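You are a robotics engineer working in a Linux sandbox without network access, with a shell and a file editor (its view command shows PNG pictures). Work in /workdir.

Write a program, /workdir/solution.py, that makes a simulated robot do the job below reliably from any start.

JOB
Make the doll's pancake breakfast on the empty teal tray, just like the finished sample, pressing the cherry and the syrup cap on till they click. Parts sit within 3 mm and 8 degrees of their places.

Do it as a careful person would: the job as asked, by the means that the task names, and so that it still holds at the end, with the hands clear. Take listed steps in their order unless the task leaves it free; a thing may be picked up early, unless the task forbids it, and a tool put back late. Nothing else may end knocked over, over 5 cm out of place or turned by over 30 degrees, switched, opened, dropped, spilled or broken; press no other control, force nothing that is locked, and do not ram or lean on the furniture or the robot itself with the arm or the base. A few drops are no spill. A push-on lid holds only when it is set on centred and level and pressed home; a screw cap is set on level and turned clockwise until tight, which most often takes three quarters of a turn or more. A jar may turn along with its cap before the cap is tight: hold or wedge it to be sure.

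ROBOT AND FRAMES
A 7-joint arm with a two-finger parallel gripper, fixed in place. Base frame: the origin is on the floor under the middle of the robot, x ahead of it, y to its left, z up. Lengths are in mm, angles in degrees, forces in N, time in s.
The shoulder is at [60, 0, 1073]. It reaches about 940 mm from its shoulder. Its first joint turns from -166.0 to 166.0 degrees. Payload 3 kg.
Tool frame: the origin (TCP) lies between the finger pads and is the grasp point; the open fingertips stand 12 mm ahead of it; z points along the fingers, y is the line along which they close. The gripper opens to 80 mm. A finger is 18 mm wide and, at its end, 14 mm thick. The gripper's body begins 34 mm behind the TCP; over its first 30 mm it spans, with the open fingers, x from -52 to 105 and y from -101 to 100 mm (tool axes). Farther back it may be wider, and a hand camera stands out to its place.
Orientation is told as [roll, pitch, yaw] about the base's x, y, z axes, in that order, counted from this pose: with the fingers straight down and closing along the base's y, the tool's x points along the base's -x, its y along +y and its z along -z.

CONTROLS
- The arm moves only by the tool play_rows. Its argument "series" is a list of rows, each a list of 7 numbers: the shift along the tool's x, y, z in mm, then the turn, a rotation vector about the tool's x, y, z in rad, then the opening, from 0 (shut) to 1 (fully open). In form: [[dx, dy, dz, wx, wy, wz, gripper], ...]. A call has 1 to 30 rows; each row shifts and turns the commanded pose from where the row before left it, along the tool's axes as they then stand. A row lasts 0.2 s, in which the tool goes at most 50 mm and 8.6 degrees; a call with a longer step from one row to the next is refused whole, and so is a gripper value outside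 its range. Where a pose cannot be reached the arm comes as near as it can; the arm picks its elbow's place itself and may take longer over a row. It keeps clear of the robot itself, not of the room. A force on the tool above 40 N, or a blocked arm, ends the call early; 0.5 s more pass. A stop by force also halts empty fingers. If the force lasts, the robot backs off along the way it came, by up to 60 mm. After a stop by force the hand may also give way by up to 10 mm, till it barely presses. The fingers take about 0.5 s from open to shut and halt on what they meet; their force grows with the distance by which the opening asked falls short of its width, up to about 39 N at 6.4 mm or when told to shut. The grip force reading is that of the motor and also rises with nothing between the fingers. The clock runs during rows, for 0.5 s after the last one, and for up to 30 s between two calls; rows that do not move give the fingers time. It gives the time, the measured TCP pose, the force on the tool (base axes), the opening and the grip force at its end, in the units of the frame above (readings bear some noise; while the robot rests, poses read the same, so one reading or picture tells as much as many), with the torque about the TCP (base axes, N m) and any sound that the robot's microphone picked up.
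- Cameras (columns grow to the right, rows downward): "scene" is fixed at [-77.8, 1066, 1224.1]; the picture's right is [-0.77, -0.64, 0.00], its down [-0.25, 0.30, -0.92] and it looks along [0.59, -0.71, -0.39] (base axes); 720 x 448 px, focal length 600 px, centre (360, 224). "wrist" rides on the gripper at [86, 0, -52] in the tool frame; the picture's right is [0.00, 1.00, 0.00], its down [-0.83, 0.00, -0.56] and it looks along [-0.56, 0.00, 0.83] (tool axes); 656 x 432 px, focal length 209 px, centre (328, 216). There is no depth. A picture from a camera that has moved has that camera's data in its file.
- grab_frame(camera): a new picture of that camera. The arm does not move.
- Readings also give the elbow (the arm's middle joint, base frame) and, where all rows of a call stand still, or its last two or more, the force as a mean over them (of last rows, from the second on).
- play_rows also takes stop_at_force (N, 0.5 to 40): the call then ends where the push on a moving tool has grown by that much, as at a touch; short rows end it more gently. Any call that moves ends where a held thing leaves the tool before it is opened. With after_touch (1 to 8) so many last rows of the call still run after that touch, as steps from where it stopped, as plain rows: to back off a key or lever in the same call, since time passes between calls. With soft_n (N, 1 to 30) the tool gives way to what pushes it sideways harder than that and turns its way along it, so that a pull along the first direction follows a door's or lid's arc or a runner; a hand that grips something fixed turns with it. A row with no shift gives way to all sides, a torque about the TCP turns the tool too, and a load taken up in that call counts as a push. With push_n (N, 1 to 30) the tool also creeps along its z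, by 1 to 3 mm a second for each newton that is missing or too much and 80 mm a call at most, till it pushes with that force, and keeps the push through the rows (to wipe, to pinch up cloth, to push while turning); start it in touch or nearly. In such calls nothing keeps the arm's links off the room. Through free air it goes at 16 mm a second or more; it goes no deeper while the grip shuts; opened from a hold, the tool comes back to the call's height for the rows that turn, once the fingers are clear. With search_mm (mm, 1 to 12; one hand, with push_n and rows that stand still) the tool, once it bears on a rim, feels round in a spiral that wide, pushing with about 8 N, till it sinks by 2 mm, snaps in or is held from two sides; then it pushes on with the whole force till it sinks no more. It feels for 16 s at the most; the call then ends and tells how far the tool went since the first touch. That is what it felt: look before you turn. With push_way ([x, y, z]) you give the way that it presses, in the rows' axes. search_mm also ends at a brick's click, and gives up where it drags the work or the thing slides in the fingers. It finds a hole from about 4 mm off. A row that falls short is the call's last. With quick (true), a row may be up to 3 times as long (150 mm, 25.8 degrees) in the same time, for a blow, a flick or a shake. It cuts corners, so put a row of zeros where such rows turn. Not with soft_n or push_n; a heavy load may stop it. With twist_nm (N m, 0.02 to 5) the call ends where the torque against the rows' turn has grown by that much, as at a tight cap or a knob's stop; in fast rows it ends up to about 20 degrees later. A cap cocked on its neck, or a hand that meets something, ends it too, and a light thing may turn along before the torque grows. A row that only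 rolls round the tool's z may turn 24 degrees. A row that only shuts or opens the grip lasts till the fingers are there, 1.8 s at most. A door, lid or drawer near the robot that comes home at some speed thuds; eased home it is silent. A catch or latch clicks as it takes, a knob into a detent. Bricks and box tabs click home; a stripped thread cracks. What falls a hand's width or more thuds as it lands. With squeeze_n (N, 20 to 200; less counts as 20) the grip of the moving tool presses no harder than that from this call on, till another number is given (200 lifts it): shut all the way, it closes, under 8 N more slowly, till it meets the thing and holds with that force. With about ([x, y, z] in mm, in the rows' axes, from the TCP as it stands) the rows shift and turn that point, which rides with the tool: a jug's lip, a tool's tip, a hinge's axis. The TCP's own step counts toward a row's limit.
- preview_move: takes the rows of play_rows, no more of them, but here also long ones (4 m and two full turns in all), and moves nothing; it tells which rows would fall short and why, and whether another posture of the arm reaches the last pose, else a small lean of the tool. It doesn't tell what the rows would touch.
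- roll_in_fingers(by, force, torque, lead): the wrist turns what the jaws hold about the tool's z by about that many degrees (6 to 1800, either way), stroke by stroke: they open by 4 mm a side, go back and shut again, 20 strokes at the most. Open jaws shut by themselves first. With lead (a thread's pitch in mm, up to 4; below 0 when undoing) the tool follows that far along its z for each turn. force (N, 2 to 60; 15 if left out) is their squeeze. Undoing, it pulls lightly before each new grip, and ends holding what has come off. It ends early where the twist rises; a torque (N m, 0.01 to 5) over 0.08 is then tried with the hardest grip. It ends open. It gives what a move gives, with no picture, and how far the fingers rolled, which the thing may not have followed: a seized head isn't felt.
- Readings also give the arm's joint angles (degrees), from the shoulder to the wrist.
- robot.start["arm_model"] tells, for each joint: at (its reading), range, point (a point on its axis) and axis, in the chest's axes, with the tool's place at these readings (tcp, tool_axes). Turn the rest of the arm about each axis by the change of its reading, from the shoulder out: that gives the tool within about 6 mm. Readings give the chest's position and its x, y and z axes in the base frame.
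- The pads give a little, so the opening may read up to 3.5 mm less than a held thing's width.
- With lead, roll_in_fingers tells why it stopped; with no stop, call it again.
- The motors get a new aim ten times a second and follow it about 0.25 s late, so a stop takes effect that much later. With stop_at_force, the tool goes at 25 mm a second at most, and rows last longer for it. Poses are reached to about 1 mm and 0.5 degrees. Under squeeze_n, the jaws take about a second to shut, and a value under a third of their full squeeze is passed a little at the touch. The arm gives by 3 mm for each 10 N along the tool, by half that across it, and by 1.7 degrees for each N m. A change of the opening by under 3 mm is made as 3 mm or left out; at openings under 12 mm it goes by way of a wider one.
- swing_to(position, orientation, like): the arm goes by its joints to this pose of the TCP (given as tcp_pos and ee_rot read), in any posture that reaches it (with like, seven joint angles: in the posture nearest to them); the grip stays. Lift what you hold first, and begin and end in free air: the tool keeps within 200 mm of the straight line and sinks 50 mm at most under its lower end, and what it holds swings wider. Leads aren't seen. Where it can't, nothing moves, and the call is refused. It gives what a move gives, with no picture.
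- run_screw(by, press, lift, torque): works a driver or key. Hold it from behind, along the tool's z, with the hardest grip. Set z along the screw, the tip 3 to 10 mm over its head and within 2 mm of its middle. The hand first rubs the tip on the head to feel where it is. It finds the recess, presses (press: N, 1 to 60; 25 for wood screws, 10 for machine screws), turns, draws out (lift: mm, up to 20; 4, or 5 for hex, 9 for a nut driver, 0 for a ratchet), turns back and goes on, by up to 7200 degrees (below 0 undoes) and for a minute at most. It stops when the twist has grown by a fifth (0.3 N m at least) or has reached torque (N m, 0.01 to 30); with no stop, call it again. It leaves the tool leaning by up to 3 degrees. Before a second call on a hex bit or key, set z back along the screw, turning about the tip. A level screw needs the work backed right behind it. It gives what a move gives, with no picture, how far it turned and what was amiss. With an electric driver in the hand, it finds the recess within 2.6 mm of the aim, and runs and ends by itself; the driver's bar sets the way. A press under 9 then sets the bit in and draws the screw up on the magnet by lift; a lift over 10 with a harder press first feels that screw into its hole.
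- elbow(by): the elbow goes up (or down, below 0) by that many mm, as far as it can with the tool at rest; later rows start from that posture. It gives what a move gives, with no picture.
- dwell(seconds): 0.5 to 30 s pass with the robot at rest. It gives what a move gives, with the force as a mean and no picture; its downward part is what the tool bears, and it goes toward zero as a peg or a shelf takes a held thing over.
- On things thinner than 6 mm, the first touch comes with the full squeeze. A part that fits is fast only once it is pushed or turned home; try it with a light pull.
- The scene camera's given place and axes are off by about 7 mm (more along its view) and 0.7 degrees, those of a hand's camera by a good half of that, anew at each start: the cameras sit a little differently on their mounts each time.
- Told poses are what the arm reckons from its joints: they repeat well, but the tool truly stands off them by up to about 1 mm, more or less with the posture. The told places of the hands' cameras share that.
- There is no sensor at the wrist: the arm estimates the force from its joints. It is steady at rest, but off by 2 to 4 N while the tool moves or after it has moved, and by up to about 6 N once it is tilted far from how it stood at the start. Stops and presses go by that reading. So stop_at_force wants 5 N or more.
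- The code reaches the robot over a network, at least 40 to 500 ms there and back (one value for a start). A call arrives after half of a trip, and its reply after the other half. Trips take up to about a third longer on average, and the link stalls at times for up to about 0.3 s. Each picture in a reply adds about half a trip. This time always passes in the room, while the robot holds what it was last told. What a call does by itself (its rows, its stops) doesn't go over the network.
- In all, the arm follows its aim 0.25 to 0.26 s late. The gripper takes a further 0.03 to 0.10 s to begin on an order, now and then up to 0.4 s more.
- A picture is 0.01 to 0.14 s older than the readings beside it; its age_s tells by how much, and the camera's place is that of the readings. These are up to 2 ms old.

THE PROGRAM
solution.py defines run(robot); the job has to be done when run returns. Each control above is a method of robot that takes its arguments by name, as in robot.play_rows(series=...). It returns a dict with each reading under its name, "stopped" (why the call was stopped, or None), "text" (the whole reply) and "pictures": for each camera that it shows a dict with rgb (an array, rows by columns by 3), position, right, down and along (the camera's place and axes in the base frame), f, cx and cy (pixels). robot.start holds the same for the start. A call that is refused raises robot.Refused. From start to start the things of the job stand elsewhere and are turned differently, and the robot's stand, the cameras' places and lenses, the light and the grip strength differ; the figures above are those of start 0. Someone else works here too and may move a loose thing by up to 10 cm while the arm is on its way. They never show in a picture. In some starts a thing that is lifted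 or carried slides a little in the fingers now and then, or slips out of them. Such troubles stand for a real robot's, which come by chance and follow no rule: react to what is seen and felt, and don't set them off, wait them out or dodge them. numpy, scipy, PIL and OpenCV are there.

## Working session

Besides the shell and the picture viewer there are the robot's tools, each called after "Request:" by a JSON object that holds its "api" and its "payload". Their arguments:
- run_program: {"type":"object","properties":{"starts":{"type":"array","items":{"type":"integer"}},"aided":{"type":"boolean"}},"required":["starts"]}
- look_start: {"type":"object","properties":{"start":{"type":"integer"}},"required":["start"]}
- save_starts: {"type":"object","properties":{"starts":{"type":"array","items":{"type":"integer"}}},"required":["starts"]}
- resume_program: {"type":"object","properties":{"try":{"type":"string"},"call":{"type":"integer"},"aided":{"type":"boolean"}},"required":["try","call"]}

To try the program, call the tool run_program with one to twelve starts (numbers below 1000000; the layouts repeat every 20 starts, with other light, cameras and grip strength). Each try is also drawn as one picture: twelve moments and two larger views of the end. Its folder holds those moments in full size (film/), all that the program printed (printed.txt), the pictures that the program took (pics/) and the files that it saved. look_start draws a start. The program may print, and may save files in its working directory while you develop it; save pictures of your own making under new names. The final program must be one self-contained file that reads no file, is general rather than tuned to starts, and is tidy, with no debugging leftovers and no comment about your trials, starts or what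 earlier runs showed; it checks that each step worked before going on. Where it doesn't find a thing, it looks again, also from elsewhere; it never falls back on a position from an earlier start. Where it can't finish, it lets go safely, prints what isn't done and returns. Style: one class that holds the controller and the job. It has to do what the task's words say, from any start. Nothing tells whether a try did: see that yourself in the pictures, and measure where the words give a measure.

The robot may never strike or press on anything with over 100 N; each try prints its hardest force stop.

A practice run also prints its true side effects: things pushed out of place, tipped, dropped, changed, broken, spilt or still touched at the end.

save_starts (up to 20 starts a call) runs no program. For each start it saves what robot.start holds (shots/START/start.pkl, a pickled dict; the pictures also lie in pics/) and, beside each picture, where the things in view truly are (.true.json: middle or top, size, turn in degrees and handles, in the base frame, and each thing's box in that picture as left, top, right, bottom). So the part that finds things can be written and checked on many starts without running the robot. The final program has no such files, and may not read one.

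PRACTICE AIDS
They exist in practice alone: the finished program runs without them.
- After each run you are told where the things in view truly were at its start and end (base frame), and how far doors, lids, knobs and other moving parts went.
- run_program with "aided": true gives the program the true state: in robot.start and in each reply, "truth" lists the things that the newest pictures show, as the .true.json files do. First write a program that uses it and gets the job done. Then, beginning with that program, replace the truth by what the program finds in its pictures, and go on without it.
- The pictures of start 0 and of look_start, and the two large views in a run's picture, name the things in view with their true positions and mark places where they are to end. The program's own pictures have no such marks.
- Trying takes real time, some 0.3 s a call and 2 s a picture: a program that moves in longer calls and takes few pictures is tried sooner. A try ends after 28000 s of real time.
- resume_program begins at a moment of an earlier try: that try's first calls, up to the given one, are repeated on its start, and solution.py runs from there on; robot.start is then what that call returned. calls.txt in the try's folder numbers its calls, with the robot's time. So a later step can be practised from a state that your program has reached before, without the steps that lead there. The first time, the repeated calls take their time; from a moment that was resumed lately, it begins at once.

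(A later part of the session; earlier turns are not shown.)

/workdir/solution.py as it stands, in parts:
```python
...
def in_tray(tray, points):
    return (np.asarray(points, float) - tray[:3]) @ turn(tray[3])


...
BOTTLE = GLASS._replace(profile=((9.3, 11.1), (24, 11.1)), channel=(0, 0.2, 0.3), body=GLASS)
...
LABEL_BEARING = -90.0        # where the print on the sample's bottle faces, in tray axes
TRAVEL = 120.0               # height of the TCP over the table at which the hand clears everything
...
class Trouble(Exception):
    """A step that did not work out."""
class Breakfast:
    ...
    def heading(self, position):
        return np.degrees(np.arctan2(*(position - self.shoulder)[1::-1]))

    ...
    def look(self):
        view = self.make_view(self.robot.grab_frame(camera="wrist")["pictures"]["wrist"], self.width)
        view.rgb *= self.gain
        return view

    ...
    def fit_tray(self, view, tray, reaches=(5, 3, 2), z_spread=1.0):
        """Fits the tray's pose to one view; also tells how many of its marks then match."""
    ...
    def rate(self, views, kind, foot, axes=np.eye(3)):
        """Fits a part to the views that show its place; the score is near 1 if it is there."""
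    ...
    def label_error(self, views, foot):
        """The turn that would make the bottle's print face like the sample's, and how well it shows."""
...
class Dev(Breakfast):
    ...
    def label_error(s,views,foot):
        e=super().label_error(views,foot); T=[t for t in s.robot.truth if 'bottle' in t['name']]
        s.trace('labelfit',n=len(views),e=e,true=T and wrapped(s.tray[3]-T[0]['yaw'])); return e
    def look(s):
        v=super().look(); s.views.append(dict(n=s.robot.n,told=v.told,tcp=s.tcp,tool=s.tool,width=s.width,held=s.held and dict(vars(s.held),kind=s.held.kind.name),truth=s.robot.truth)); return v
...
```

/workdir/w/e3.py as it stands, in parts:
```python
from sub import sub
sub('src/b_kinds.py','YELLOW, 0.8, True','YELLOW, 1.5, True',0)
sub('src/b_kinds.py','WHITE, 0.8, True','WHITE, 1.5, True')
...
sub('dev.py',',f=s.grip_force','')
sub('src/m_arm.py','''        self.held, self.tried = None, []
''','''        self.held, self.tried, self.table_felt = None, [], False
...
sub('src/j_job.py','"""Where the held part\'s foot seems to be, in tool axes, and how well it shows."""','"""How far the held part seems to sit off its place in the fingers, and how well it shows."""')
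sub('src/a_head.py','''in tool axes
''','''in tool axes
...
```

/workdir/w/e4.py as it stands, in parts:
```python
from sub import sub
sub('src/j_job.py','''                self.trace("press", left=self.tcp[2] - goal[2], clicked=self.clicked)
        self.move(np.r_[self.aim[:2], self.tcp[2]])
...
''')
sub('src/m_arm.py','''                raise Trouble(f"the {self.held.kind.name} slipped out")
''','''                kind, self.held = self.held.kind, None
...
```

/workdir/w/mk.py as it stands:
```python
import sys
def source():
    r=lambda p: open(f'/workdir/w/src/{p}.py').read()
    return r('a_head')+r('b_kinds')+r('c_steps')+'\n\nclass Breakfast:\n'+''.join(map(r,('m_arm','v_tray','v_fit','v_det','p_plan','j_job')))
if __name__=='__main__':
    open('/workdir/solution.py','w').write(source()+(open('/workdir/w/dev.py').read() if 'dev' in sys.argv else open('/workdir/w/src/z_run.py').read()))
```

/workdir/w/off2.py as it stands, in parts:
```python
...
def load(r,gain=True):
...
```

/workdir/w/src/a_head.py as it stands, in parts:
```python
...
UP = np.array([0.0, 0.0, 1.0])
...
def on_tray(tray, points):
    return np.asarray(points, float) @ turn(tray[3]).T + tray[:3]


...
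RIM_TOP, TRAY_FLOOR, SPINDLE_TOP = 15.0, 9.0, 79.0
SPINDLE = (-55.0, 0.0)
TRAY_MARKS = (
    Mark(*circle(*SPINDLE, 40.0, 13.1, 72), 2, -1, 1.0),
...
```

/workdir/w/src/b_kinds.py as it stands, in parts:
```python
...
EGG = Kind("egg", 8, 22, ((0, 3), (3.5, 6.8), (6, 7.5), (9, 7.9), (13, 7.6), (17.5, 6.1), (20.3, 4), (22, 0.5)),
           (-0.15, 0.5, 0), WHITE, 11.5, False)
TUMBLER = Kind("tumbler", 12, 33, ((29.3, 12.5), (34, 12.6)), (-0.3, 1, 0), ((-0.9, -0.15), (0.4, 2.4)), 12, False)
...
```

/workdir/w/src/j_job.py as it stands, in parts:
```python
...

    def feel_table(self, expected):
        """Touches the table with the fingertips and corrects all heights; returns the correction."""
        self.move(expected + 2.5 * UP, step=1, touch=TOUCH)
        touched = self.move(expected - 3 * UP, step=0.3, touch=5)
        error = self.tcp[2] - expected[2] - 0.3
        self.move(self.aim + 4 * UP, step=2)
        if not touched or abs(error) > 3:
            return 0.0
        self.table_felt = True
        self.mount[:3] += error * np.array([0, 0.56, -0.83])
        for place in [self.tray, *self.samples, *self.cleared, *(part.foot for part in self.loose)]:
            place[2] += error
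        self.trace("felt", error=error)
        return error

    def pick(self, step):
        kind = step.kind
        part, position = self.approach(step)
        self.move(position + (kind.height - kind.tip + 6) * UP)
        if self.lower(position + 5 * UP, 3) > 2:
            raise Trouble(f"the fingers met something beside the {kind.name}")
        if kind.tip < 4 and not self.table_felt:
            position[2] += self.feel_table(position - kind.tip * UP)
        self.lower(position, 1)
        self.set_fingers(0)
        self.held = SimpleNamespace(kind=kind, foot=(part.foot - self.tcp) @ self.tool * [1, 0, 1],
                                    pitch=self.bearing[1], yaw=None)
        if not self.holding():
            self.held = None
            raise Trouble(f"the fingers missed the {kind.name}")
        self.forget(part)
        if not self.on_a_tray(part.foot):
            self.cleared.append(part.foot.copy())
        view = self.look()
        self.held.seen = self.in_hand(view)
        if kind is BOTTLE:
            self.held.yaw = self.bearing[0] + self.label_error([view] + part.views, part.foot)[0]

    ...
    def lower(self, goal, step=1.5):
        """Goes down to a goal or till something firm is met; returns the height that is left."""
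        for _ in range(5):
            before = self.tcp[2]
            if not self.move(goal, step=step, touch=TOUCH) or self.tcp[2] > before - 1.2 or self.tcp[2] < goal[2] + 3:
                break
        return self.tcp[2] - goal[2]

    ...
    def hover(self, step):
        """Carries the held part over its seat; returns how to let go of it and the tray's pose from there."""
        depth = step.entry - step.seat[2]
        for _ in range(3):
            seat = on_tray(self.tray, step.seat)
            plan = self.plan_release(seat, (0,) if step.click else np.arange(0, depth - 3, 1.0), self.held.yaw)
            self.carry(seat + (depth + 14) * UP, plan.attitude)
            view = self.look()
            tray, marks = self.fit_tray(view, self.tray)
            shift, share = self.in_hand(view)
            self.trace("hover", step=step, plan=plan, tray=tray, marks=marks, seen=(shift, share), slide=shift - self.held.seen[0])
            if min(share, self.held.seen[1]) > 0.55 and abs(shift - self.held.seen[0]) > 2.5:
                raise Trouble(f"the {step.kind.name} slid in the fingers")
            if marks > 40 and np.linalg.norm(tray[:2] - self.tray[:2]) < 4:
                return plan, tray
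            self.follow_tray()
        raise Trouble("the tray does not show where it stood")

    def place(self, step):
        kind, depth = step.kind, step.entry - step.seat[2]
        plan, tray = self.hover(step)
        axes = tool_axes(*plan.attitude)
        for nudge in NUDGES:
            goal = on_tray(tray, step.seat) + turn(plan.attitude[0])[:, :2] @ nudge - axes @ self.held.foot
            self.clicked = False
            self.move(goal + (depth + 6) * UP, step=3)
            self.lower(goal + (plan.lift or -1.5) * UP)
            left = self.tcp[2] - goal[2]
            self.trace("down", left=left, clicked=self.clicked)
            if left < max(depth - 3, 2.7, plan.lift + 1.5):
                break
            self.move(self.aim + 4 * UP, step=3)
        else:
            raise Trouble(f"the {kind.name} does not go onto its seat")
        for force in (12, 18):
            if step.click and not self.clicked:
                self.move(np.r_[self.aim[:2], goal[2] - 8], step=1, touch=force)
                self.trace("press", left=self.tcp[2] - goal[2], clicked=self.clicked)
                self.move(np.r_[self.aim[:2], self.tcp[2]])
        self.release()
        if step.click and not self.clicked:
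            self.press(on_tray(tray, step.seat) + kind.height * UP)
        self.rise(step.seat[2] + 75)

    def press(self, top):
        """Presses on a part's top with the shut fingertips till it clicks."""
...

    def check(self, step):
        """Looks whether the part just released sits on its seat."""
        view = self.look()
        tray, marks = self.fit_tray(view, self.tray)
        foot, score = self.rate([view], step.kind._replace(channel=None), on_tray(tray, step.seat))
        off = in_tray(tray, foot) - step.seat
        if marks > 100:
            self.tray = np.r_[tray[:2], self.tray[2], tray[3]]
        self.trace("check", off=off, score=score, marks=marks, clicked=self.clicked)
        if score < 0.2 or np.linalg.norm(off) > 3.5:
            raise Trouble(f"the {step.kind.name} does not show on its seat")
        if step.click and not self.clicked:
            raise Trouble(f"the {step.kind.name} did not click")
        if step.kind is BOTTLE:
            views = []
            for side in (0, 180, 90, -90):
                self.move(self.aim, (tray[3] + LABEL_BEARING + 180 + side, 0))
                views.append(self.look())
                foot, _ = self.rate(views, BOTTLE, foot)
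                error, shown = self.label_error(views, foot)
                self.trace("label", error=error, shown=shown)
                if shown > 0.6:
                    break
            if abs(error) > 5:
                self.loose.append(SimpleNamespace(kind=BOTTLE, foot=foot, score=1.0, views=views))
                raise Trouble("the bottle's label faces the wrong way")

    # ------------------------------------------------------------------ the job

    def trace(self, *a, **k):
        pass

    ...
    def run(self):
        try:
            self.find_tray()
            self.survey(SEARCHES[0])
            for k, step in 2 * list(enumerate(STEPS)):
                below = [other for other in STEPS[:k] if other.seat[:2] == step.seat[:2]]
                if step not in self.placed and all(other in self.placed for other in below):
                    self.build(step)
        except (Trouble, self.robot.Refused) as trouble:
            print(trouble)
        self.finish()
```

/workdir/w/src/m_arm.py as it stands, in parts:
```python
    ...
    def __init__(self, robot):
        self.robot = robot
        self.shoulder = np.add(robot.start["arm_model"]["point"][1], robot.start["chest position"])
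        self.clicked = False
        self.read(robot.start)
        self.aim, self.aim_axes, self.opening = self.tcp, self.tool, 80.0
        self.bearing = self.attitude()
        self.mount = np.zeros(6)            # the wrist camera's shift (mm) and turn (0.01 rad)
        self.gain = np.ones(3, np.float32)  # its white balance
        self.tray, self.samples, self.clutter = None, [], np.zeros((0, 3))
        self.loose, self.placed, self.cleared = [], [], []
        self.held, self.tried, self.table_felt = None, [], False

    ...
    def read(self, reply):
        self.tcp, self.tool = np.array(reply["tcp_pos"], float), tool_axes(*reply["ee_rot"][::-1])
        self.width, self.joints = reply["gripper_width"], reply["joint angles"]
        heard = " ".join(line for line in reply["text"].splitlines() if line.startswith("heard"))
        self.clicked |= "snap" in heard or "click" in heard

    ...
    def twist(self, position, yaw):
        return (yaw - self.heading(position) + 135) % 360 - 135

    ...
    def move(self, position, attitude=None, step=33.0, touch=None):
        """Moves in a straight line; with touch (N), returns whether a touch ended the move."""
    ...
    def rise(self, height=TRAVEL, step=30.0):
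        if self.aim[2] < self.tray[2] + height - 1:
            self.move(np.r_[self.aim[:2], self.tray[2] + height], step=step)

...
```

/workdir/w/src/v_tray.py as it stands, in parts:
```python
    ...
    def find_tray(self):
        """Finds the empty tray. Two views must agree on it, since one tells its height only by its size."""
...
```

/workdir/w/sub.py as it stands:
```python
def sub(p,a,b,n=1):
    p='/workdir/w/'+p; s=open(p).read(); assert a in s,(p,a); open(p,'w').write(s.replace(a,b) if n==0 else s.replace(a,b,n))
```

```bash
cd /workdir/w; cat src/v_tray.py src/v_fit.py src/v_det.py
```

```text
    # ------------------------------------------------------------------ pictures

    def make_view(self, picture, opening=None):
        """A picture with its camera; opening is that of the fingers, for the wrist camera."""
        left, _, right = np.linalg.svd(np.array([picture[k] for k in ("right", "down", "along")]).T)
        view = SimpleNamespace(
            rgb=picture["rgb"].astype(np.float32), f=picture["f"],
            centre=np.array([picture["cx"], picture["cy"]]) - 0.5,
            told=(np.array(picture["position"], float), left @ right),
            mounted=opening is not None, free=np.ones(picture["rgb"].shape[:2], np.uint8))
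        view.free[:2] = view.free[-2:] = view.free[:, :2] = view.free[:, -2:] = 0
        if view.mounted:
            for box in self.hand_boxes(opening)[:5]:
                corners = np.array(np.meshgrid(*box)).reshape(3, -1).T @ self.tool.T + self.tcp
                hull = cv2.convexHull(np.int32(self.project(view, corners)))
                cv2.fillConvexPoly(view.free, hull, 0)
        return view

    def camera(self, view, mount=None):
        """Place and axes of a view's camera, corrected for how it sits on its mount."""
        place, axes = view.told
        if not view.mounted:
            return place, axes
        mount = self.mount if mount is None else mount
        return place + axes @ mount[:3], axes @ Rotation.from_rotvec(mount[3:] / 100).as_matrix()

    def project(self, view, points, mount=None):
        place, axes = self.camera(view, mount)
        local = (points - place) @ axes
        return view.centre + view.f * local[..., :2] / np.maximum(local[..., 2:], 10.0)

    def unproject(self, view, pixels, z):
        """Where the rays through these pixels meet the level z."""
        place, axes = self.camera(view)
        pixels = np.reshape(pixels, (-1, 2))
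        rays = np.c_[(pixels - view.centre) / view.f, np.ones(len(pixels))] @ axes.T
        return place + rays * (z - place[2]) / np.minimum(rays[:, 2:], -0.05)

    @staticmethod
    def sample(image, pixels, how=cv2.INTER_CUBIC):
        return cv2.remap(image, np.float32(pixels), None, how, borderMode=cv2.BORDER_REPLICATE)

    def visible(self, view, pixels):
        return self.sample(view.free, pixels[None], cv2.INTER_NEAREST)[0] > 0

    def edges(self, view, channel, pixels, normals, reach, order=1, sign=-1, blur=1.0):
        """Seeks the strongest edge or line along each normal: its offset and strength."""
        steps = np.arange(-reach - 4, reach + 4.01, 0.25)
        grid = pixels[:, None] + steps[:, None] * normals[:, None]
        along = (normals[:, ::-1] * [1, -1])[:, None]
        profile = sum(self.sample(view.rgb, grid + k * along) for k in (-1, 0, 1)) / 3
        slopes = gaussian_filter1d(profile, 4 * blur, axis=1, order=order) * (4 * blur) ** order
        answer = np.linalg.norm(slopes, axis=2) if channel is None else sign * slopes @ channel
        peak = answer[:, 16:-16].argmax(axis=1) + 16
        before, top, after = (answer[np.arange(len(peak)), peak + k] for k in (-1, 0, 1))
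        is_peak = (top > before) & (top >= after)
        shift = 0.5 * (before - after) / np.minimum(before - 2 * top + after, -1e-6)
        return steps[peak] + 0.25 * shift * is_peak, top * is_peak

    # ------------------------------------------------------------------ the trays

    def tray_guesses(self, view, table=None):
        """The teal trays in a view, the emptiest first: how full each is and its rough pose."""
        red, green, blue = cv2.GaussianBlur(view.rgb, (0, 0), 1.0).transpose(2, 0, 1)
        teal = (green > 1.1 * red + 6) & (blue > red + 4) & (blue < 1.25 * green)
        warm = (red > 1.7 * blue + 10) & (red > 1.05 * green)
        outlines, _ = cv2.findContours(
            cv2.morphologyEx(np.uint8(teal), cv2.MORPH_CLOSE, np.ones((5, 5))),
            cv2.RETR_EXTERNAL, cv2.CHAIN_APPROX_SIMPLE)
        place, guesses = self.camera(view)[0], []
        for hull in map(cv2.convexHull, outlines):
            if cv2.contourArea(hull) < 1000:
                continue
            flat = self.unproject(view, hull, place[2] - 100)
            centre, size, yaw = cv2.minAreaRect(np.float32(flat[:, :2]))
            scale = np.sqrt(TRAY_SIZE.prod() / np.prod(size))
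            centre = place + scale * (np.r_[centre, place[2] - 100] - place)
            tray = np.r_[centre - RIM_TOP * UP, yaw + 90 * (size[0] < size[1])]
            if not (1.25 < max(size) / min(size) < 2.3 and 80 < 100 * scale < 700):
                continue
            if table is not None and abs(tray[2] - table) > 0.12 * (place[2] - table):
                continue
            inside = cv2.fillConvexPoly(np.zeros_like(view.free), hull, 1) > 0
            spots = [self.project(view, on_tray(tray, circle(u, 0, 20, 13, 24)[0])) for u in (-55, 55)]
            near, far = (self.sample(np.float32(teal), spot[None]).mean() for spot in spots)
            tray[3] += 180 * (near > far)
            guesses.append((warm[inside].mean(), tray))
        return sorted(guesses, key=lambda guess: guess[0])

    def tray_edges(self, view, tray, mount, reach):
        """The tray's marks found in a view: their points, pixels and normals."""
        place, found = self.camera(view)[0], []
        for mark in TRAY_MARKS:
            points, outward = on_tray(tray, mark.points), mark.normals @ turn(tray[3]).T
            pixels = self.project(view, points, mount)
            along = self.project(view, points + 0.1 * np.cross(UP, outward), mount) - pixels
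            normals = along[:, ::-1] * [-1, 1] / (np.linalg.norm(along, axis=1)[:, None] + 1e-9)
            offsets, strengths = self.edges(view, (1, -1, 0), pixels, normals, reach, *mark[2:])
            good = (strengths > 1.5) & self.visible(view, pixels)
            if mark.order == 1:
                good &= ((place - points) * outward).sum(axis=1) < 0
            found.append(np.c_[mark.points, pixels + offsets[:, None] * normals, normals][good])
        return np.split(np.vstack(found), [3, 5], axis=1)

    def tray_errors(self, view, tray, mount, found):
        points, pixels, normals = found
        return ((self.project(view, on_tray(tray, points), mount) - pixels) * normals).sum(axis=1)

    def fit_tray(self, view, tray, reaches=(5, 3, 2), z_spread=1.0):
        """Fits the tray's pose to one view; also tells how many of its marks then match."""
        guess, spread = np.array(tray), np.array([20, 20, z_spread, 5])
        for reach in reaches:
            found = self.tray_edges(view, tray, self.mount, reach)
            tray = tray + least_squares(lambda change: np.r_[
                softened(self.tray_errors(view, tray + change, self.mount, found), reach / 5),
                (tray + change - guess) / spread], np.zeros(4), max_nfev=15).x
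        found = self.tray_edges(view, tray, self.mount, 4)
        return tray, int((np.abs(self.tray_errors(view, tray, self.mount, found)) < 0.7).sum())

    def fit_mount(self, views, tray):
        """Fits the camera's seat on its mount and the tray's pose to several views."""
        spread = np.r_[[30, 30, 30, 10], [5] * 3, [1.5] * 3, np.tile([0.15] * 3 + [0.05] * 3, len(views))]
        values = np.zeros(len(spread))

        def mounts(values):
            return values[4:10] + values[10:].reshape(-1, 6)

        for reach in (12, 9, 6, 4, 3, 2):
            found = [self.tray_edges(view, tray + values[:4], mount, reach)
                     for view, mount in zip(views, mounts(values))]
            values = least_squares(lambda trial: np.concatenate([trial / spread] + [
                softened(self.tray_errors(view, tray + trial[:4], mount, edges), reach / 6)
                for view, mount, edges in zip(views, mounts(trial), found)]), values, max_nfev=12).x
        return values[4:10], tray + values[:4]

    def seek_tray(self, view, table=None):
        """Fits each tray that a view shows: (how full it is, its pose, the marks that match)."""
        found = []
        for fullness, guess in self.tray_guesses(view, table):
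            guess[2] = guess[2] if table is None else table
            fits = [self.fit_tray(view, np.r_[on_tray(guess, (u, 0, 0)), guess[3]], (12, 8, 5, 3, 2),
                                  20 if table is None else 1) for u in (0, -18, 18)]
            found.append((fullness, *max(fits, key=lambda fit: fit[1])))
        return found

    def tray_places(self):
        """Places worth a look for the tray: what the first pictures show, then all round."""
        pictures = self.robot.start["pictures"]
        guesses = (self.tray_guesses(self.make_view(pictures["scene"]))
                   + self.tray_guesses(self.make_view(pictures["wrist"], self.width)))
        return ([tray[:3] for _, tray in sorted(guesses, key=lambda guess: guess[0])]
                + [self.shoulder + 520 * turn(heading)[:, 0] for heading in (40, 0, -40, 80, -80)])

    def find_tray(self):
        """Finds the empty tray. Two views must agree on it, since one tells its height only by its size."""
        height, seen = self.tcp[2] + 75, []
        for place in self.tray_places():
            for aside in ((-140, 0), (-90, 130), (-90, -130)):
                spot = np.r_[(place + turn(self.heading(place))[:, :2] @ aside)[:2], height]
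                trays = [tray for fullness, tray, marks in self.seek_tray(self.look_from(spot, [(self.heading(spot), 5)]))
                         if fullness < 0.05 and marks > 90]
                for tray in trays:
                    agreed = any(np.linalg.norm(on_tray(tray, (*SPINDLE, 0)) - on_tray(other, (*SPINDLE, 0))) < 20
                                 for other in seen)
                    if agreed and self.calibrate(tray):
                        return
                seen += trays
        raise Trouble("the empty teal tray was not found")

    def follow_tray(self):
        """Finds the tray again after it has been moved."""
        self.rise(TRAVEL + 30)
        for aside in ((0, -70), (0, 30), (-90, -40), (90, -40)):
            fits = [(marks, tray) for _, tray, marks in
                    self.seek_tray(self.look_down(on_tray(self.tray, (*aside, 0)), 250), self.tray[2])
                    if marks > 60 and all(np.linalg.norm(tray[:2] - sample[:2]) > 100 for sample in self.samples)]
            if fits:
                tray = max(fits, key=lambda fit: fit[0])[1]
                self.tray = np.r_[tray[:2], self.tray[2], tray[3]]
                return
        raise Trouble("the tray is lost from sight")

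    def calibrate(self, tray):
        """Measures on the tray how the wrist camera sits and how it sees white."""
        views = []
        for twist, pitch in ((0, 25), (-80, 0), (0, 0), (90, 0), (180, 0), (180, 25)):
            attitude = (self.heading(tray[:3]) + twist, pitch)
            self.move(self.within_reach(tray[:3] + (TRAVEL + 5) * UP, tool_axes(*attitude)), attitude)
            views.append(self.look())
        self.mount, tray = self.fit_mount(views, tray)
        if np.median([self.fit_tray(view, tray)[1] for view in views]) < 150:
            self.mount = np.zeros(6)
            return False
        plate = on_tray(tray, circle(*SPINDLE, 30, 13, 40)[0])
        whites = [self.sample(view.rgb, self.project(view, plate)[None])[0] for view in views]
        self.tray, self.gain = tray, np.float32(200 / np.median(np.vstack(whites), axis=0))
        return True

    # ------------------------------------------------------------------ the parts

    def outline(self, view, kind, foot, axes=np.eye(3), count=48):
        """A part's outline in a view: its points (from the foot), pixels and outward normals."""
        points = np.vstack([circle(0, 0, r, z, 40)[0] for z, r in kind.profile]) @ axes.T
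        pixels = self.project(view, foot + points)
        hull = cv2.convexHull(np.float32(pixels), returnPoints=False)[:, 0]
        hull = np.r_[hull, hull[0]]
        run = np.r_[0, np.cumsum(np.linalg.norm(np.diff(pixels[hull], axis=0), axis=1))]
        stations = np.linspace(0, run[-1], count, endpoint=False)
        points = np.column_stack([np.interp(stations, run, column) for column in points[hull].T])
        if kind.body:  # only the near half of a label shows
            away = np.cross(axes[:, 2], np.cross(foot - self.camera(view)[0], axes[:, 2]))
            points -= 2 * np.maximum(0, points @ away)[:, None] * away / (away @ away)
        pixels = self.project(view, foot + points)
        along = np.roll(pixels, -1, axis=0) - np.roll(pixels, 1, axis=0)
        return points, pixels, along[:, ::-1] * [1, -1] / (np.linalg.norm(along, axis=1)[:, None] + 1e-9)

    def part_edges(self, view, kind, foot, axes, reach):
        """The outline's points found in a view, their pixels and normals, and how many could show."""
        points, pixels, normals = self.outline(view, kind, foot, axes)
        offsets, strengths = self.edges(view, kind.channel, pixels, normals, reach)
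        shown = self.visible(view, pixels)
        good = shown & (strengths > max(1.0, 0.15 * np.percentile(strengths, 80)))
        return points[good], (pixels + offsets[:, None] * normals)[good], normals[good], shown.sum()

    def fit_part(self, views, kind, foot, axes=np.eye(3), spread=(20, 20, 0.5), reaches=(5, 3, 2)):
        """Fits a part's foot to its outlines; also tells what share of them then matches."""
        guess = np.array(foot, float)

        def errors(trial):
            return np.concatenate([((self.project(view, trial + points) - pixels) * normals).sum(axis=1)
                                   for view, (points, pixels, normals, _) in zip(views, found)])

        for reach in reaches:
            found = [self.part_edges(view, kind, foot, axes, reach) for view in views]
            foot = foot + least_squares(lambda change: np.r_[
                softened(errors(foot + change), reach / 4), (foot + change - guess) / spread],
                np.zeros(3), max_nfev=10).x
        found = [self.part_edges(view, kind, foot, axes, 3) for view in views]
        return foot, (np.abs(errors(foot)) < 0.9).sum() / max(30, sum(edges[3] for edges in found))

    def off_tint(self, view, kind, foot, axes=np.eye(3)):
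        """How far the colour within a part's outline is from that of its kind."""
        pixels = self.outline(view, kind.body or kind, foot, axes, 16)[1]
        middle = pixels.mean(axis=0)
        inner = middle + np.array([0.3, 0.5, 0.7])[:, None, None] * (pixels - middle)
        red, green, blue = self.sample(view.rgb, inner, cv2.INTER_LINEAR).mean(axis=(0, 1)) + 3
        tint, (low, high) = np.log([green / red, green / blue]), np.transpose(kind.tint)
        return np.maximum(0, np.maximum(low - tint, tint - high)).sum()

    def blobs(self, view, kind, level):
        """Places on a level at which a patch of about a kind's size stands out in its channel."""
        place, cell = self.camera(view)[0], 2.0
        span = np.arange(-1, 1, cell / (1.3 * (place[2] - level))) * 1.3 * (place[2] - level)
        z, radius = np.mean(kind.profile, axis=0)[0], np.max(kind.profile, axis=0)[1]
        grid = np.dstack([*np.meshgrid(span + place[0], span + place[1]), np.full((len(span),) * 2, level + z)])
        pixels = self.project(view, grid)
        rgb = self.sample(view.rgb, pixels, cv2.INTER_LINEAR)
        image = rgb @ np.float32(kind.channel)
        inner, outer, light = (cv2.GaussianBlur(layer, (0, 0), share * radius / cell) for layer, share in
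                               ((image, 0.55), (image, 0.9), (rgb.mean(axis=2), 1.0)))
        answer = (inner - outer) / (light + 10)
        peaks = (answer == cv2.dilate(answer, np.ones((5, 5)))) & (answer > 0.06)
        peaks &= self.sample(view.free, pixels, cv2.INTER_NEAREST) > 0
        return grid[peaks] - z * UP

    def settle(self, view, kind, foot, axes=np.eye(3)):
        """Shifts a part over its level to where its outline best follows the picture's edges."""
        _, pixels, normals = self.outline(view, kind, foot, axes, 32)
        shifts = np.mgrid[-12:13, -12:13].reshape(2, -1).T
        inner, outer = (self.sample(view.rgb, shifts[:, None] + pixels + way * normals, cv2.INTER_LINEAR)
                        for way in (-1.2, 1.2))
        drop = (inner - outer) @ kind.channel
        best = shifts[(np.sign(drop) * np.sqrt(np.abs(drop))).sum(axis=1).argmax()]
        middle = axes[:, 2] * np.mean(kind.profile, axis=0)[0]
        return self.unproject(view, self.project(view, foot + middle) + best, (foot + middle)[2])[0] - middle

    def shows(self, view, kind, foot):
        """Whether a view looks at a part's place steeply enough, and past the hand."""
        ray = foot - self.camera(view)[0]
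        return ((0.27 if kind.body else 0) <= np.linalg.norm(ray[:2]) / -ray[2] < 1.35
                and self.visible(view, self.outline(view, kind, foot, count=16)[1]).mean() > 0.7)

    def rate(self, views, kind, foot, axes=np.eye(3)):
        """Fits a part to the views that show its place; the score is near 1 if it is there."""
        views = [view for view in views if self.shows(view, kind, foot)]
        if not views:
            return foot, 0.0
        foot, share = self.fit_part(views, kind, foot, axes, (5, 5, 0.05), (3, 2))
        tints = sorted(self.off_tint(view, kind, foot, axes) for view in views)
        return foot, share - 2 * np.mean(tints[:-1] or tints)  # glare may spoil one view

    def detect(self, views, level, centre=None):
        """The parts that the views show upright on a level."""
        found = []
        for kind in KINDS:
            tried = []
            for view in views:
                for foot in self.blobs(view, kind.body or kind, level):
                    if centre is not None and np.linalg.norm(foot - centre) > 130:
                        continue
                    foot = self.settle(view, kind, foot)
                    if self.off_tint(view, kind, foot) > 0.2 or any(
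                            np.linalg.norm(foot - other) < 2.5 for other in tried):
                        continue
                    foot, score = self.rate(views, kind, foot)
                    tried.append(foot)
                    if len(views) > 1 and sum(self.shows(other, kind, foot) for other in views) < 2:
                        score -= 0.25
                    found.append(SimpleNamespace(kind=kind, foot=foot, score=score, views=views))
        return found

    @staticmethod
    def distinct(parts):
        """Of parts that would overlap, keeps the surest."""
        kept = []
        for part in sorted(parts, key=lambda part: -part.score):
            if part.score > 0.45 and all(np.linalg.norm(part.foot - other.foot)
                                         > 0.8 * (part.kind.radius + other.kind.radius) for other in kept):
                kept.append(part)
        return kept

    def label_error(self, views, foot):
        """The turn that would make the bottle's print face like the sample's, and how well it shows."""
        angles = np.arange(360)
        ring, normals = circle(0, 0, BOTTLE.radius, 0, len(angles))
        ink, weight = np.zeros((2, len(angles))), np.full(len(angles), 1e-6)
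        for view in views:
            pixels = self.project(view, foot + ring + np.arange(11.5, 23)[:, None, None] * UP)
            green = self.sample(view.rgb, pixels)[..., 1] + 5
            dark = 1 - green / np.percentile(green, 75, axis=0)
            ray = self.camera(view)[0] - foot - ring - 17 * UP
            distance = np.linalg.norm(ray, axis=1)
            facing = np.maximum(0, (ray * normals).sum(axis=1) / distance - 0.25) * (150 / distance) ** 2
            facing *= self.visible(view, pixels[0]) & self.visible(view, pixels[-1])
            ink += facing * np.clip([dark[6:10].mean(axis=0), dark[2:5].mean(axis=0)], 0, 0.3)
            weight += facing
        ink, weight = ink / weight, np.minimum(weight, 0.3)
        # The word "syrup": its line of letters, and below that the tails of the y and the p.
        offsets = wrapped(angles - angles[:, None])
        line = np.clip((52 - np.abs(offsets)) / 12, 0, 1)
        tails = sum(np.exp(-((offsets - at) / 8) ** 2) for at in (-24, 30))
        best = (((ink[0] - 0.25 * line) ** 2 + (ink[1] - 0.25 * tails) ** 2) @ weight).argmin()
        return wrapped(self.tray[3] + LABEL_BEARING - best), line[best] @ weight / line[best].sum() / 0.3
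```

```bash
cd /workdir/w; cat x1.py; cat mkx.py; cat off2.py; cat inc.sh mv.sh; ls /workdir/runs
```

```text
def run(robot):
    b=resumed(robot)
    b.opening=0
    spot=on_tray(b.tray,(85,-3,TRAY_FLOOR+12))
    b.move(spot+110*UP,(b.tray[3],0))
    for k in range(16):
        b.move(spot+10*UP)
        t=b.move(spot-4*UP,step=(0.5,1.0)[k%2],touch=5)
        print(t,b.tcp[2],end='; ')
    b.rise()
"""python mkx.py RUN EXP.py : solution = source + dev + experiment, with the calibration of RUN inlined"""
import sys,pickle,numpy as np, mk
d=pickle.load(open(f'/workdir/runs/{sys.argv[1]}/log.pkl','rb'))
st={k:np.round(np.array(d[k],float),3).tolist() for k in ('mount','gain','tray','samples','clutter')}
open('/workdir/solution.py','w').write(mk.source()+open('dev.py').read()+f'''
STATE={st!r}
def resumed(robot):
    if 'arm_model' not in robot.start: robot.start['arm_model']=dict(point=[[60,0,0]]*2)
    b=Dev(robot); b.opening=b.width
    b.mount=np.array(STATE['mount']); b.gain=np.float32(STATE['gain']); b.tray=np.array(STATE['tray']); b.samples=[np.array(x) for x in STATE['samples']]; b.clutter=np.array(STATE['clutter']).reshape(-1,3)
    return b
'''+open(sys.argv[2]).read())
import numpy as np, pickle, cv2, time, glob, json
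from PIL import Image
from mont import mont
import mk
G={}; exec(compile(mk.source(),'built','exec'),G); globals().update({k:v for k,v in G.items() if not k.startswith('__')})
np.set_printoptions(precision=2,suppress=True,linewidth=170)
def load(r,gain=True):
    d=pickle.load(open(f'../runs/{r}/log.pkl','rb'))
    b=Breakfast.__new__(Breakfast); b.mount=d['mount']; b.tray=d['tray']; b.samples=d['samples']; b.clutter=d['clutter']; b.gain=d['gain']; b.loose=[]; b.placed={}; b.shoulder=np.array([60,0,1073.]); b.held=None
    files=sorted(f for f in glob.glob(f'../runs/{r}/pics/*wrist.png'))[-len(d['views']):]
    def V(i):
        m=d['views'][i]; b.tcp=m['tcp']; b.tool=m['tool']; b.width=m['width']; p,A=m['told']
        v=b.make_view(dict(rgb=np.array(Image.open(files[i]).convert('RGB')),position=p,right=A[:,0],down=A[:,1],along=A[:,2],f=208.7,cx=328,cy=216),m['width']); v.rgb*=b.gain; v.file=files[i]; v.meta=m
        return v
    return b,V,d
def crop(b,v,kind,foot,axes=np.eye(3),half=45,scale=3,dots=True,gamma=.7):
    P,px,n=b.outline(v,kind,foot,axes); c=px.mean(0).round().astype(int)
    im=cv2.getRectSubPix(v.rgb,(2*half+1,2*half+1),tuple(map(float,c))); im=np.uint8(255*np.clip(im/255,0,1)**gamma)
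    im=cv2.resize(im,None,fx=scale,fy=scale,interpolation=cv2.INTER_CUBIC)
    if dots:
        for p in px[::2]: cv2.circle(im,tuple(((p-c+half+.5)*scale-.5).round().astype(int).tolist()),1,(0,255,0),-1)
    return im
#!/bin/bash
for r in "$@"; do grep -q trouble $r/trace.txt || continue; echo "== $r"; grep -B${B:-2} -A${A:-1} "trouble" $r/trace.txt | grep -v -E "^--|labelfit" | cut -c1-${C:-170}; done
#!/bin/bash
awk -v a=$2 -v b=$3 '$1>=a && $1<=b' /workdir/runs/$1/moves.txt | sed -e 's/the force on the tool changed by as much as was asked; the commanded pose now lies on the row.s line, as far along as the tool got/TOUCH/' -e 's/(the readings are from after the stop); the commanded pose is now the measured one//' -e 's/, /,/g' -e 's/None//g' -e 's/\[\]//g' -e 's/  */ /g' | cut -c1-${4:-230}
002_start10
003_start0
004_start10
005_start10
006_start10
007_start1
007_start14
007_start18
007_start2
007_start3
007_start4
007_start7
007_start8
008_start2
008_start8
009_start1
010_start1
011_start0
011_start12
011_start14
011_start5
011_start6
011_start9
012_start14
013_start14
014_start14
015_start11
015_start13
015_start15
015_start16
015_start17
015_start19
015_start20
015_start26
016_start16
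017_start101
017_start122
017_start143
017_start164
017_start185
017_start206
017_start227
017_start248
017_start269
017_start290
017_start311
017_start333
018_start311
019_start311
020_start311
021_start1004
021_start1017
021_start1035
021_start1058
021_start1079
021_start122
021_start206
021_start269
022_start1058
```

```bash
cd /workdir/w; cp -r src src_v2; cat > ed1.py <<'EOF'
from sub import sub
sub('src/b_kinds.py',"WHITE, 11.5, False)","WHITE, 8.5, False)")
sub('src/a_head.py',"SPINDLE = (-55.0, 0.0)\n","SPINDLE, BARE_SPOT = (-55.0, 0.0), (85.0, -3.0)\n")
sub('src/m_arm.py',"self.held, self.tried, self.table_felt = None, [], False","self.held, self.tried = None, []")
s=open('src/j_job.py').read()
a=s.index("    def feel_table"); b=s.index("    def pick(")
s=s[:a]+s[b:]
open('src/j_job.py','w').write(s)
sub('src/j_job.py',"""        if kind.tip < 4 and not self.table_felt:
            position[2] += self.feel_table(position - kind.tip * UP)
""","")
open('src/v_tray.py','a').write('''
    def feel_height(self):
        """Touches the tray's floor with the shut fingertips and corrects the height that the camera told."""
        spot = on_tray(self.tray, (*BARE_SPOT, TRAY_FLOOR + 12.45))
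        yaw = min(self.tray[3] + np.array([0, 180]), key=lambda yaw: abs(self.twist(spot, yaw) - 45))
        self.opening = 0.0
        self.move(np.r_[spot[:2], self.tray[2] + TRAVEL], (yaw, 0))
        self.move(spot + 10 * UP)
        touched = self.move(spot - 4 * UP, step=0.7, touch=5)
        error = self.tcp[2] - spot[2]
        self.trace("felt", error=error, touched=touched)
        self.rise()
        if touched and abs(error) < 3:
            self.mount[:3] += error * np.array([0, 0.56, -0.83])
            self.tray[2] += error
''')
sub('src/j_job.py',"""            self.find_tray()
""","""            self.find_tray()
            self.feel_height()
""")
sub('src/j_job.py',"""            self.lower(goal + (plan.lift or -1.5) * UP)
""","""            self.lower(goal + (plan.lift if kind.soft and plan.lift else -1.5) * UP)
""")
sub('src/j_job.py',"""abs(shift - self.held.seen[0]) > 2.5:""","""abs(shift - self.held.seen[0]) > 2 and len(self.tried) < 3:""")
EOF
python ed1.py; python mk.py dev; python -c "import ast;ast.parse(open('/workdir/solution.py').read())"; python - <<'EOF'
import json,glob
f=sorted(glob.glob('/workdir/shots/*/pics/*scene*.true.json'))[:1]
for x in f:
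    d=json.load(open(x)); d=d if isinstance(d,list) else d.get('things',d)
    for t in d: print({k:v for k,v in t.items() if k in('name','centre','size','yaw','tilt')})
EOF
grep -h "trouble" /workdir/runs/0{17,21}*/trace.txt | sed 's/.*text=//' | sort | uniq -c
```

```text
{'name': 'doll breakfast tray', 'centre': [559.0, 474.0, 799.0], 'size': [220.0, 130.0, 79.0], 'yaw': -45.0, 'tilt': 0}
{'name': 'large foam pancake', 'centre': [491.0, 646.0, 764.0], 'size': [52.0, 52.0, 8.0], 'yaw': -106.0, 'tilt': 0}
{'name': 'large foam pancake', 'centre': [629.0, 289.0, 764.0], 'size': [52.0, 52.0, 8.0], 'yaw': -2.0, 'tilt': 0}
{'name': 'medium foam pancake', 'centre': [815.0, 320.0, 764.0], 'size': [44.0, 44.0, 8.0], 'yaw': -119.0, 'tilt': 0}
{'name': 'medium foam pancake', 'centre': [374.0, 487.0, 764.0], 'size': [44.0, 44.0, 8.0], 'yaw': -23.0, 'tilt': 0}
{'name': 'small foam pancake', 'centre': [684.0, 366.0, 764.0], 'size': [36.0, 36.0, 8.0], 'yaw': -90.0, 'tilt': 0}
{'name': 'small foam pancake', 'centre': [488.0, 303.0, 764.0], 'size': [36.0, 36.0, 8.0], 'yaw': -147.0, 'tilt': 0}
{'name': 'foam cream swirl', 'centre': [431.0, 390.0, 765.0], 'size': [27.0, 27.0, 10.0], 'yaw': 100.0, 'tilt': 0}
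{'name': 'toy strawberry', 'centre': [404.0, 432.0, 770.0], 'size': [18.0, 18.0, 20.0], 'yaw': 134.0, 'tilt': 0}
{'name': 'toy strawberry', 'centre': [450.0, 562.0, 770.0], 'size': [18.0, 18.0, 20.0], 'yaw': -163.0, 'tilt': 0}
{'name': 'toy strawberry', 'centre': [762.0, 128.0, 770.0], 'size': [18.0, 18.0, 20.0], 'yaw': 131.0, 'tilt': 0}
{'name': 'doll egg cup', 'centre': [678.0, 230.0, 770.0], 'size': [24.0, 24.0, 20.0], 'yaw': 130.0, 'tilt': 0}
{'name': 'toy egg', 'centre': [592.0, 234.0, 771.0], 'size': [16.0, 16.0, 22.0], 'yaw': -69.0, 'tilt': 0}
{'name': 'toy juice tumbler', 'centre': [862.0, 215.0, 776.0], 'size': [24.0, 24.0, 33.0], 'yaw': 95.0, 'tilt': 0}
{'name': 'toy syrup bottle', 'centre': [536.0, 343.0, 781.0], 'size': [22.0, 22.0, 43.0], 'yaw': 75.0, 'tilt': 0}
{'name': 'toy cherry', 'centre': [310.0, 511.0, 768.0], 'size': [18.0, 18.0, 16.0], 'yaw': 112.0, 'tilt': 0}
      2 no large pancake was found
      4 no syrup cap was found
      1 something stands too near the strawberry
      5 the arm was held up (fell short)
      2 the bottle's label faces the wrong way
      1 the cream slid in the fingers
      1 the egg cup does not show clearly
      1 the egg slipped out
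      2 the fingers missed the medium pancake
      1 the fingers missed the small pancake
      2 the large pancake slipped out
      1 the medium pancake is not where it was seen
      1 the medium pancake slipped out
      1 the small pancake slipped out
      2 the strawberry does not show clearly
      2 the syrup bottle does not show clearly
      1 the tray had been moved
```

```bash
cd /workdir/runs; python - <<'EOF'
import glob,re,collections,numpy as np
S=collections.defaultdict(list)
for f in glob.glob('0[12][157]_*/trace.txt'):
    if f[:3] not in('015','017','021'): continue
    k=None
    for l in open(f):
        m=re.search(r'hover step=(.*?) plan',l)
        if m: k=m.group(1)
        m=re.search(r'check off=\[(.*?)\] score=(\S+) marks=(\d+)',l)
        if m: S[k].append((np.linalg.norm(eval(m.group(1))),float(m.group(2)),int(m.group(3))))
for k,v in S.items():
    v=np.array(v); print(f'{k:16s}',len(v),'off',np.percentile(v[:,0],[50,90,100]).round(1),'score',np.percentile(v[:,1],[0,10,50]).round(2),'marks',np.percentile(v[:,2],[0,10,50]).round())
EOF
```

```text
tumbler          28 off [0.8 1.6 1.9] score [0.54 0.56 0.65] marks [62. 70. 78.]
strawberry       84 off [1.  1.5 2.3] score [0.35 0.51 0.58] marks [ 51.  71. 140.]
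egg cup          28 off [0.6 1.4 2.4] score [0.38 0.41 0.52] marks [115. 117. 152.]
egg              28 off [0.7 1.1 1.9] score [0.35 0.74 0.79] marks [112. 116. 124.]
large pancake    54 off [0.4 0.8 1.7] score [0.21 0.52 0.56] marks [133. 144. 148.]
medium pancake   52 off [0.6 1.  1.1] score [0.56 0.62 0.71] marks [133. 138. 147.]
small pancake    52 off [0.5 0.9 1.2] score [0.77 0.81 0.88] marks [136. 139. 143.]
cream            26 off [0.3 0.7 1. ] score [0.6  0.65 0.69] marks [140. 141. 145.]
cherry           25 off [1.1 1.5 1.5] score [0.73 0.8  0.92] marks [139. 142. 146.]
syrup bottle     31 off [0.6 1.2 1.9] score [0.58 0.62 0.73] marks [118. 142. 191.]
syrup cap        21 off [1.3 1.7 2.7] score [0.6  0.69 0.79] marks [181. 187. 200.]
```

```bash
cd /workdir/w; cat > ed2.py <<'EOF'
from sub import sub
s=open('src/j_job.py').read()
a=s.index("    def check(self"); b=s.index("    # ------------------------------------------------------------------ the job")
s=s[:a]+'''    def seated(self, step):
        """The foot of the part on a step's seat; None if it does not show there from any side."""
        seat = on_tray(self.tray, step.seat)
        for twist in (None, -45, 135):
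            if twist is not None:
                self.rise()
                self.move(np.r_[seat[:2], self.tray[2] + TRAVEL + step.seat[2] / 2], (self.heading(seat) + twist, 0))
            view = self.look()
            tray, marks = self.fit_tray(view, self.tray)
            foot, score = self.rate([view], step.kind._replace(channel=None), on_tray(tray, step.seat))
            off = in_tray(tray, foot) - step.seat
            if marks > 100:
                self.tray = np.r_[tray[:2], self.tray[2], tray[3]]
            self.trace("check", off=off, score=score, marks=marks, clicked=self.clicked)
            if score > 0.3 and np.linalg.norm(off) < 3:
                return foot
        return None

    def check(self, step):
        """Makes sure that the part just let go sits on its seat, has clicked and faces the right way."""
        foot = self.seated(step)
        if foot is None:
            raise Trouble(f"the {step.kind.name} does not show on its seat")
        for _ in range(2):
            if step.click and not self.clicked:
                self.press(foot + step.kind.height * UP)
                self.rise(step.seat[2] + 75)
        if step.click and not self.clicked:
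            raise Trouble(f"the {step.kind.name} did not click")
        if step.kind is BOTTLE:
            views = []
            for side in (0, 180, 90, -90):
                self.move(self.aim, (self.tray[3] + LABEL_BEARING + 180 + side, 0))
                views.append(self.look())
                foot, _ = self.rate(views, BOTTLE, foot)
                error, shown = self.label_error(views, foot)
                self.trace("label", error=error, shown=shown)
                if shown > 0.6:
                    break
            if abs(error) > 5:
                self.loose.append(SimpleNamespace(kind=BOTTLE, foot=foot, score=1.0, views=views))
                raise Trouble("the bottle's label faces the wrong way")

'''+s[b:]
open('src/j_job.py','w').write(s)
EOF
python ed2.py; python mk.py dev; python -c "import ast;ast.parse(open('/workdir/solution.py').read())"; grep -h "top press" /workdir/runs/021*/trace.txt | head -20
```

```text
(no output)
```

```bash
cd /workdir/w; python - <<'EOF'
from sub import sub
sub('src/j_job.py','''        for _ in range(2):
            if step.click and not self.clicked:
                self.press(foot + step.kind.height * UP)
                self.rise(step.seat[2] + 75)
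        if step.click and not self.clicked:
            raise Trouble(f"the {step.kind.name} did not click")
''','''        if step.click and not self.clicked:
            self.press(foot + step.kind.height * UP)
            if not self.clicked:
                raise Trouble(f"the {step.kind.name} did not click")
''')
EOF
python mk.py dev; python -c "import ast;ast.parse(open('/workdir/solution.py').read())"
```

```text
(no output)
```

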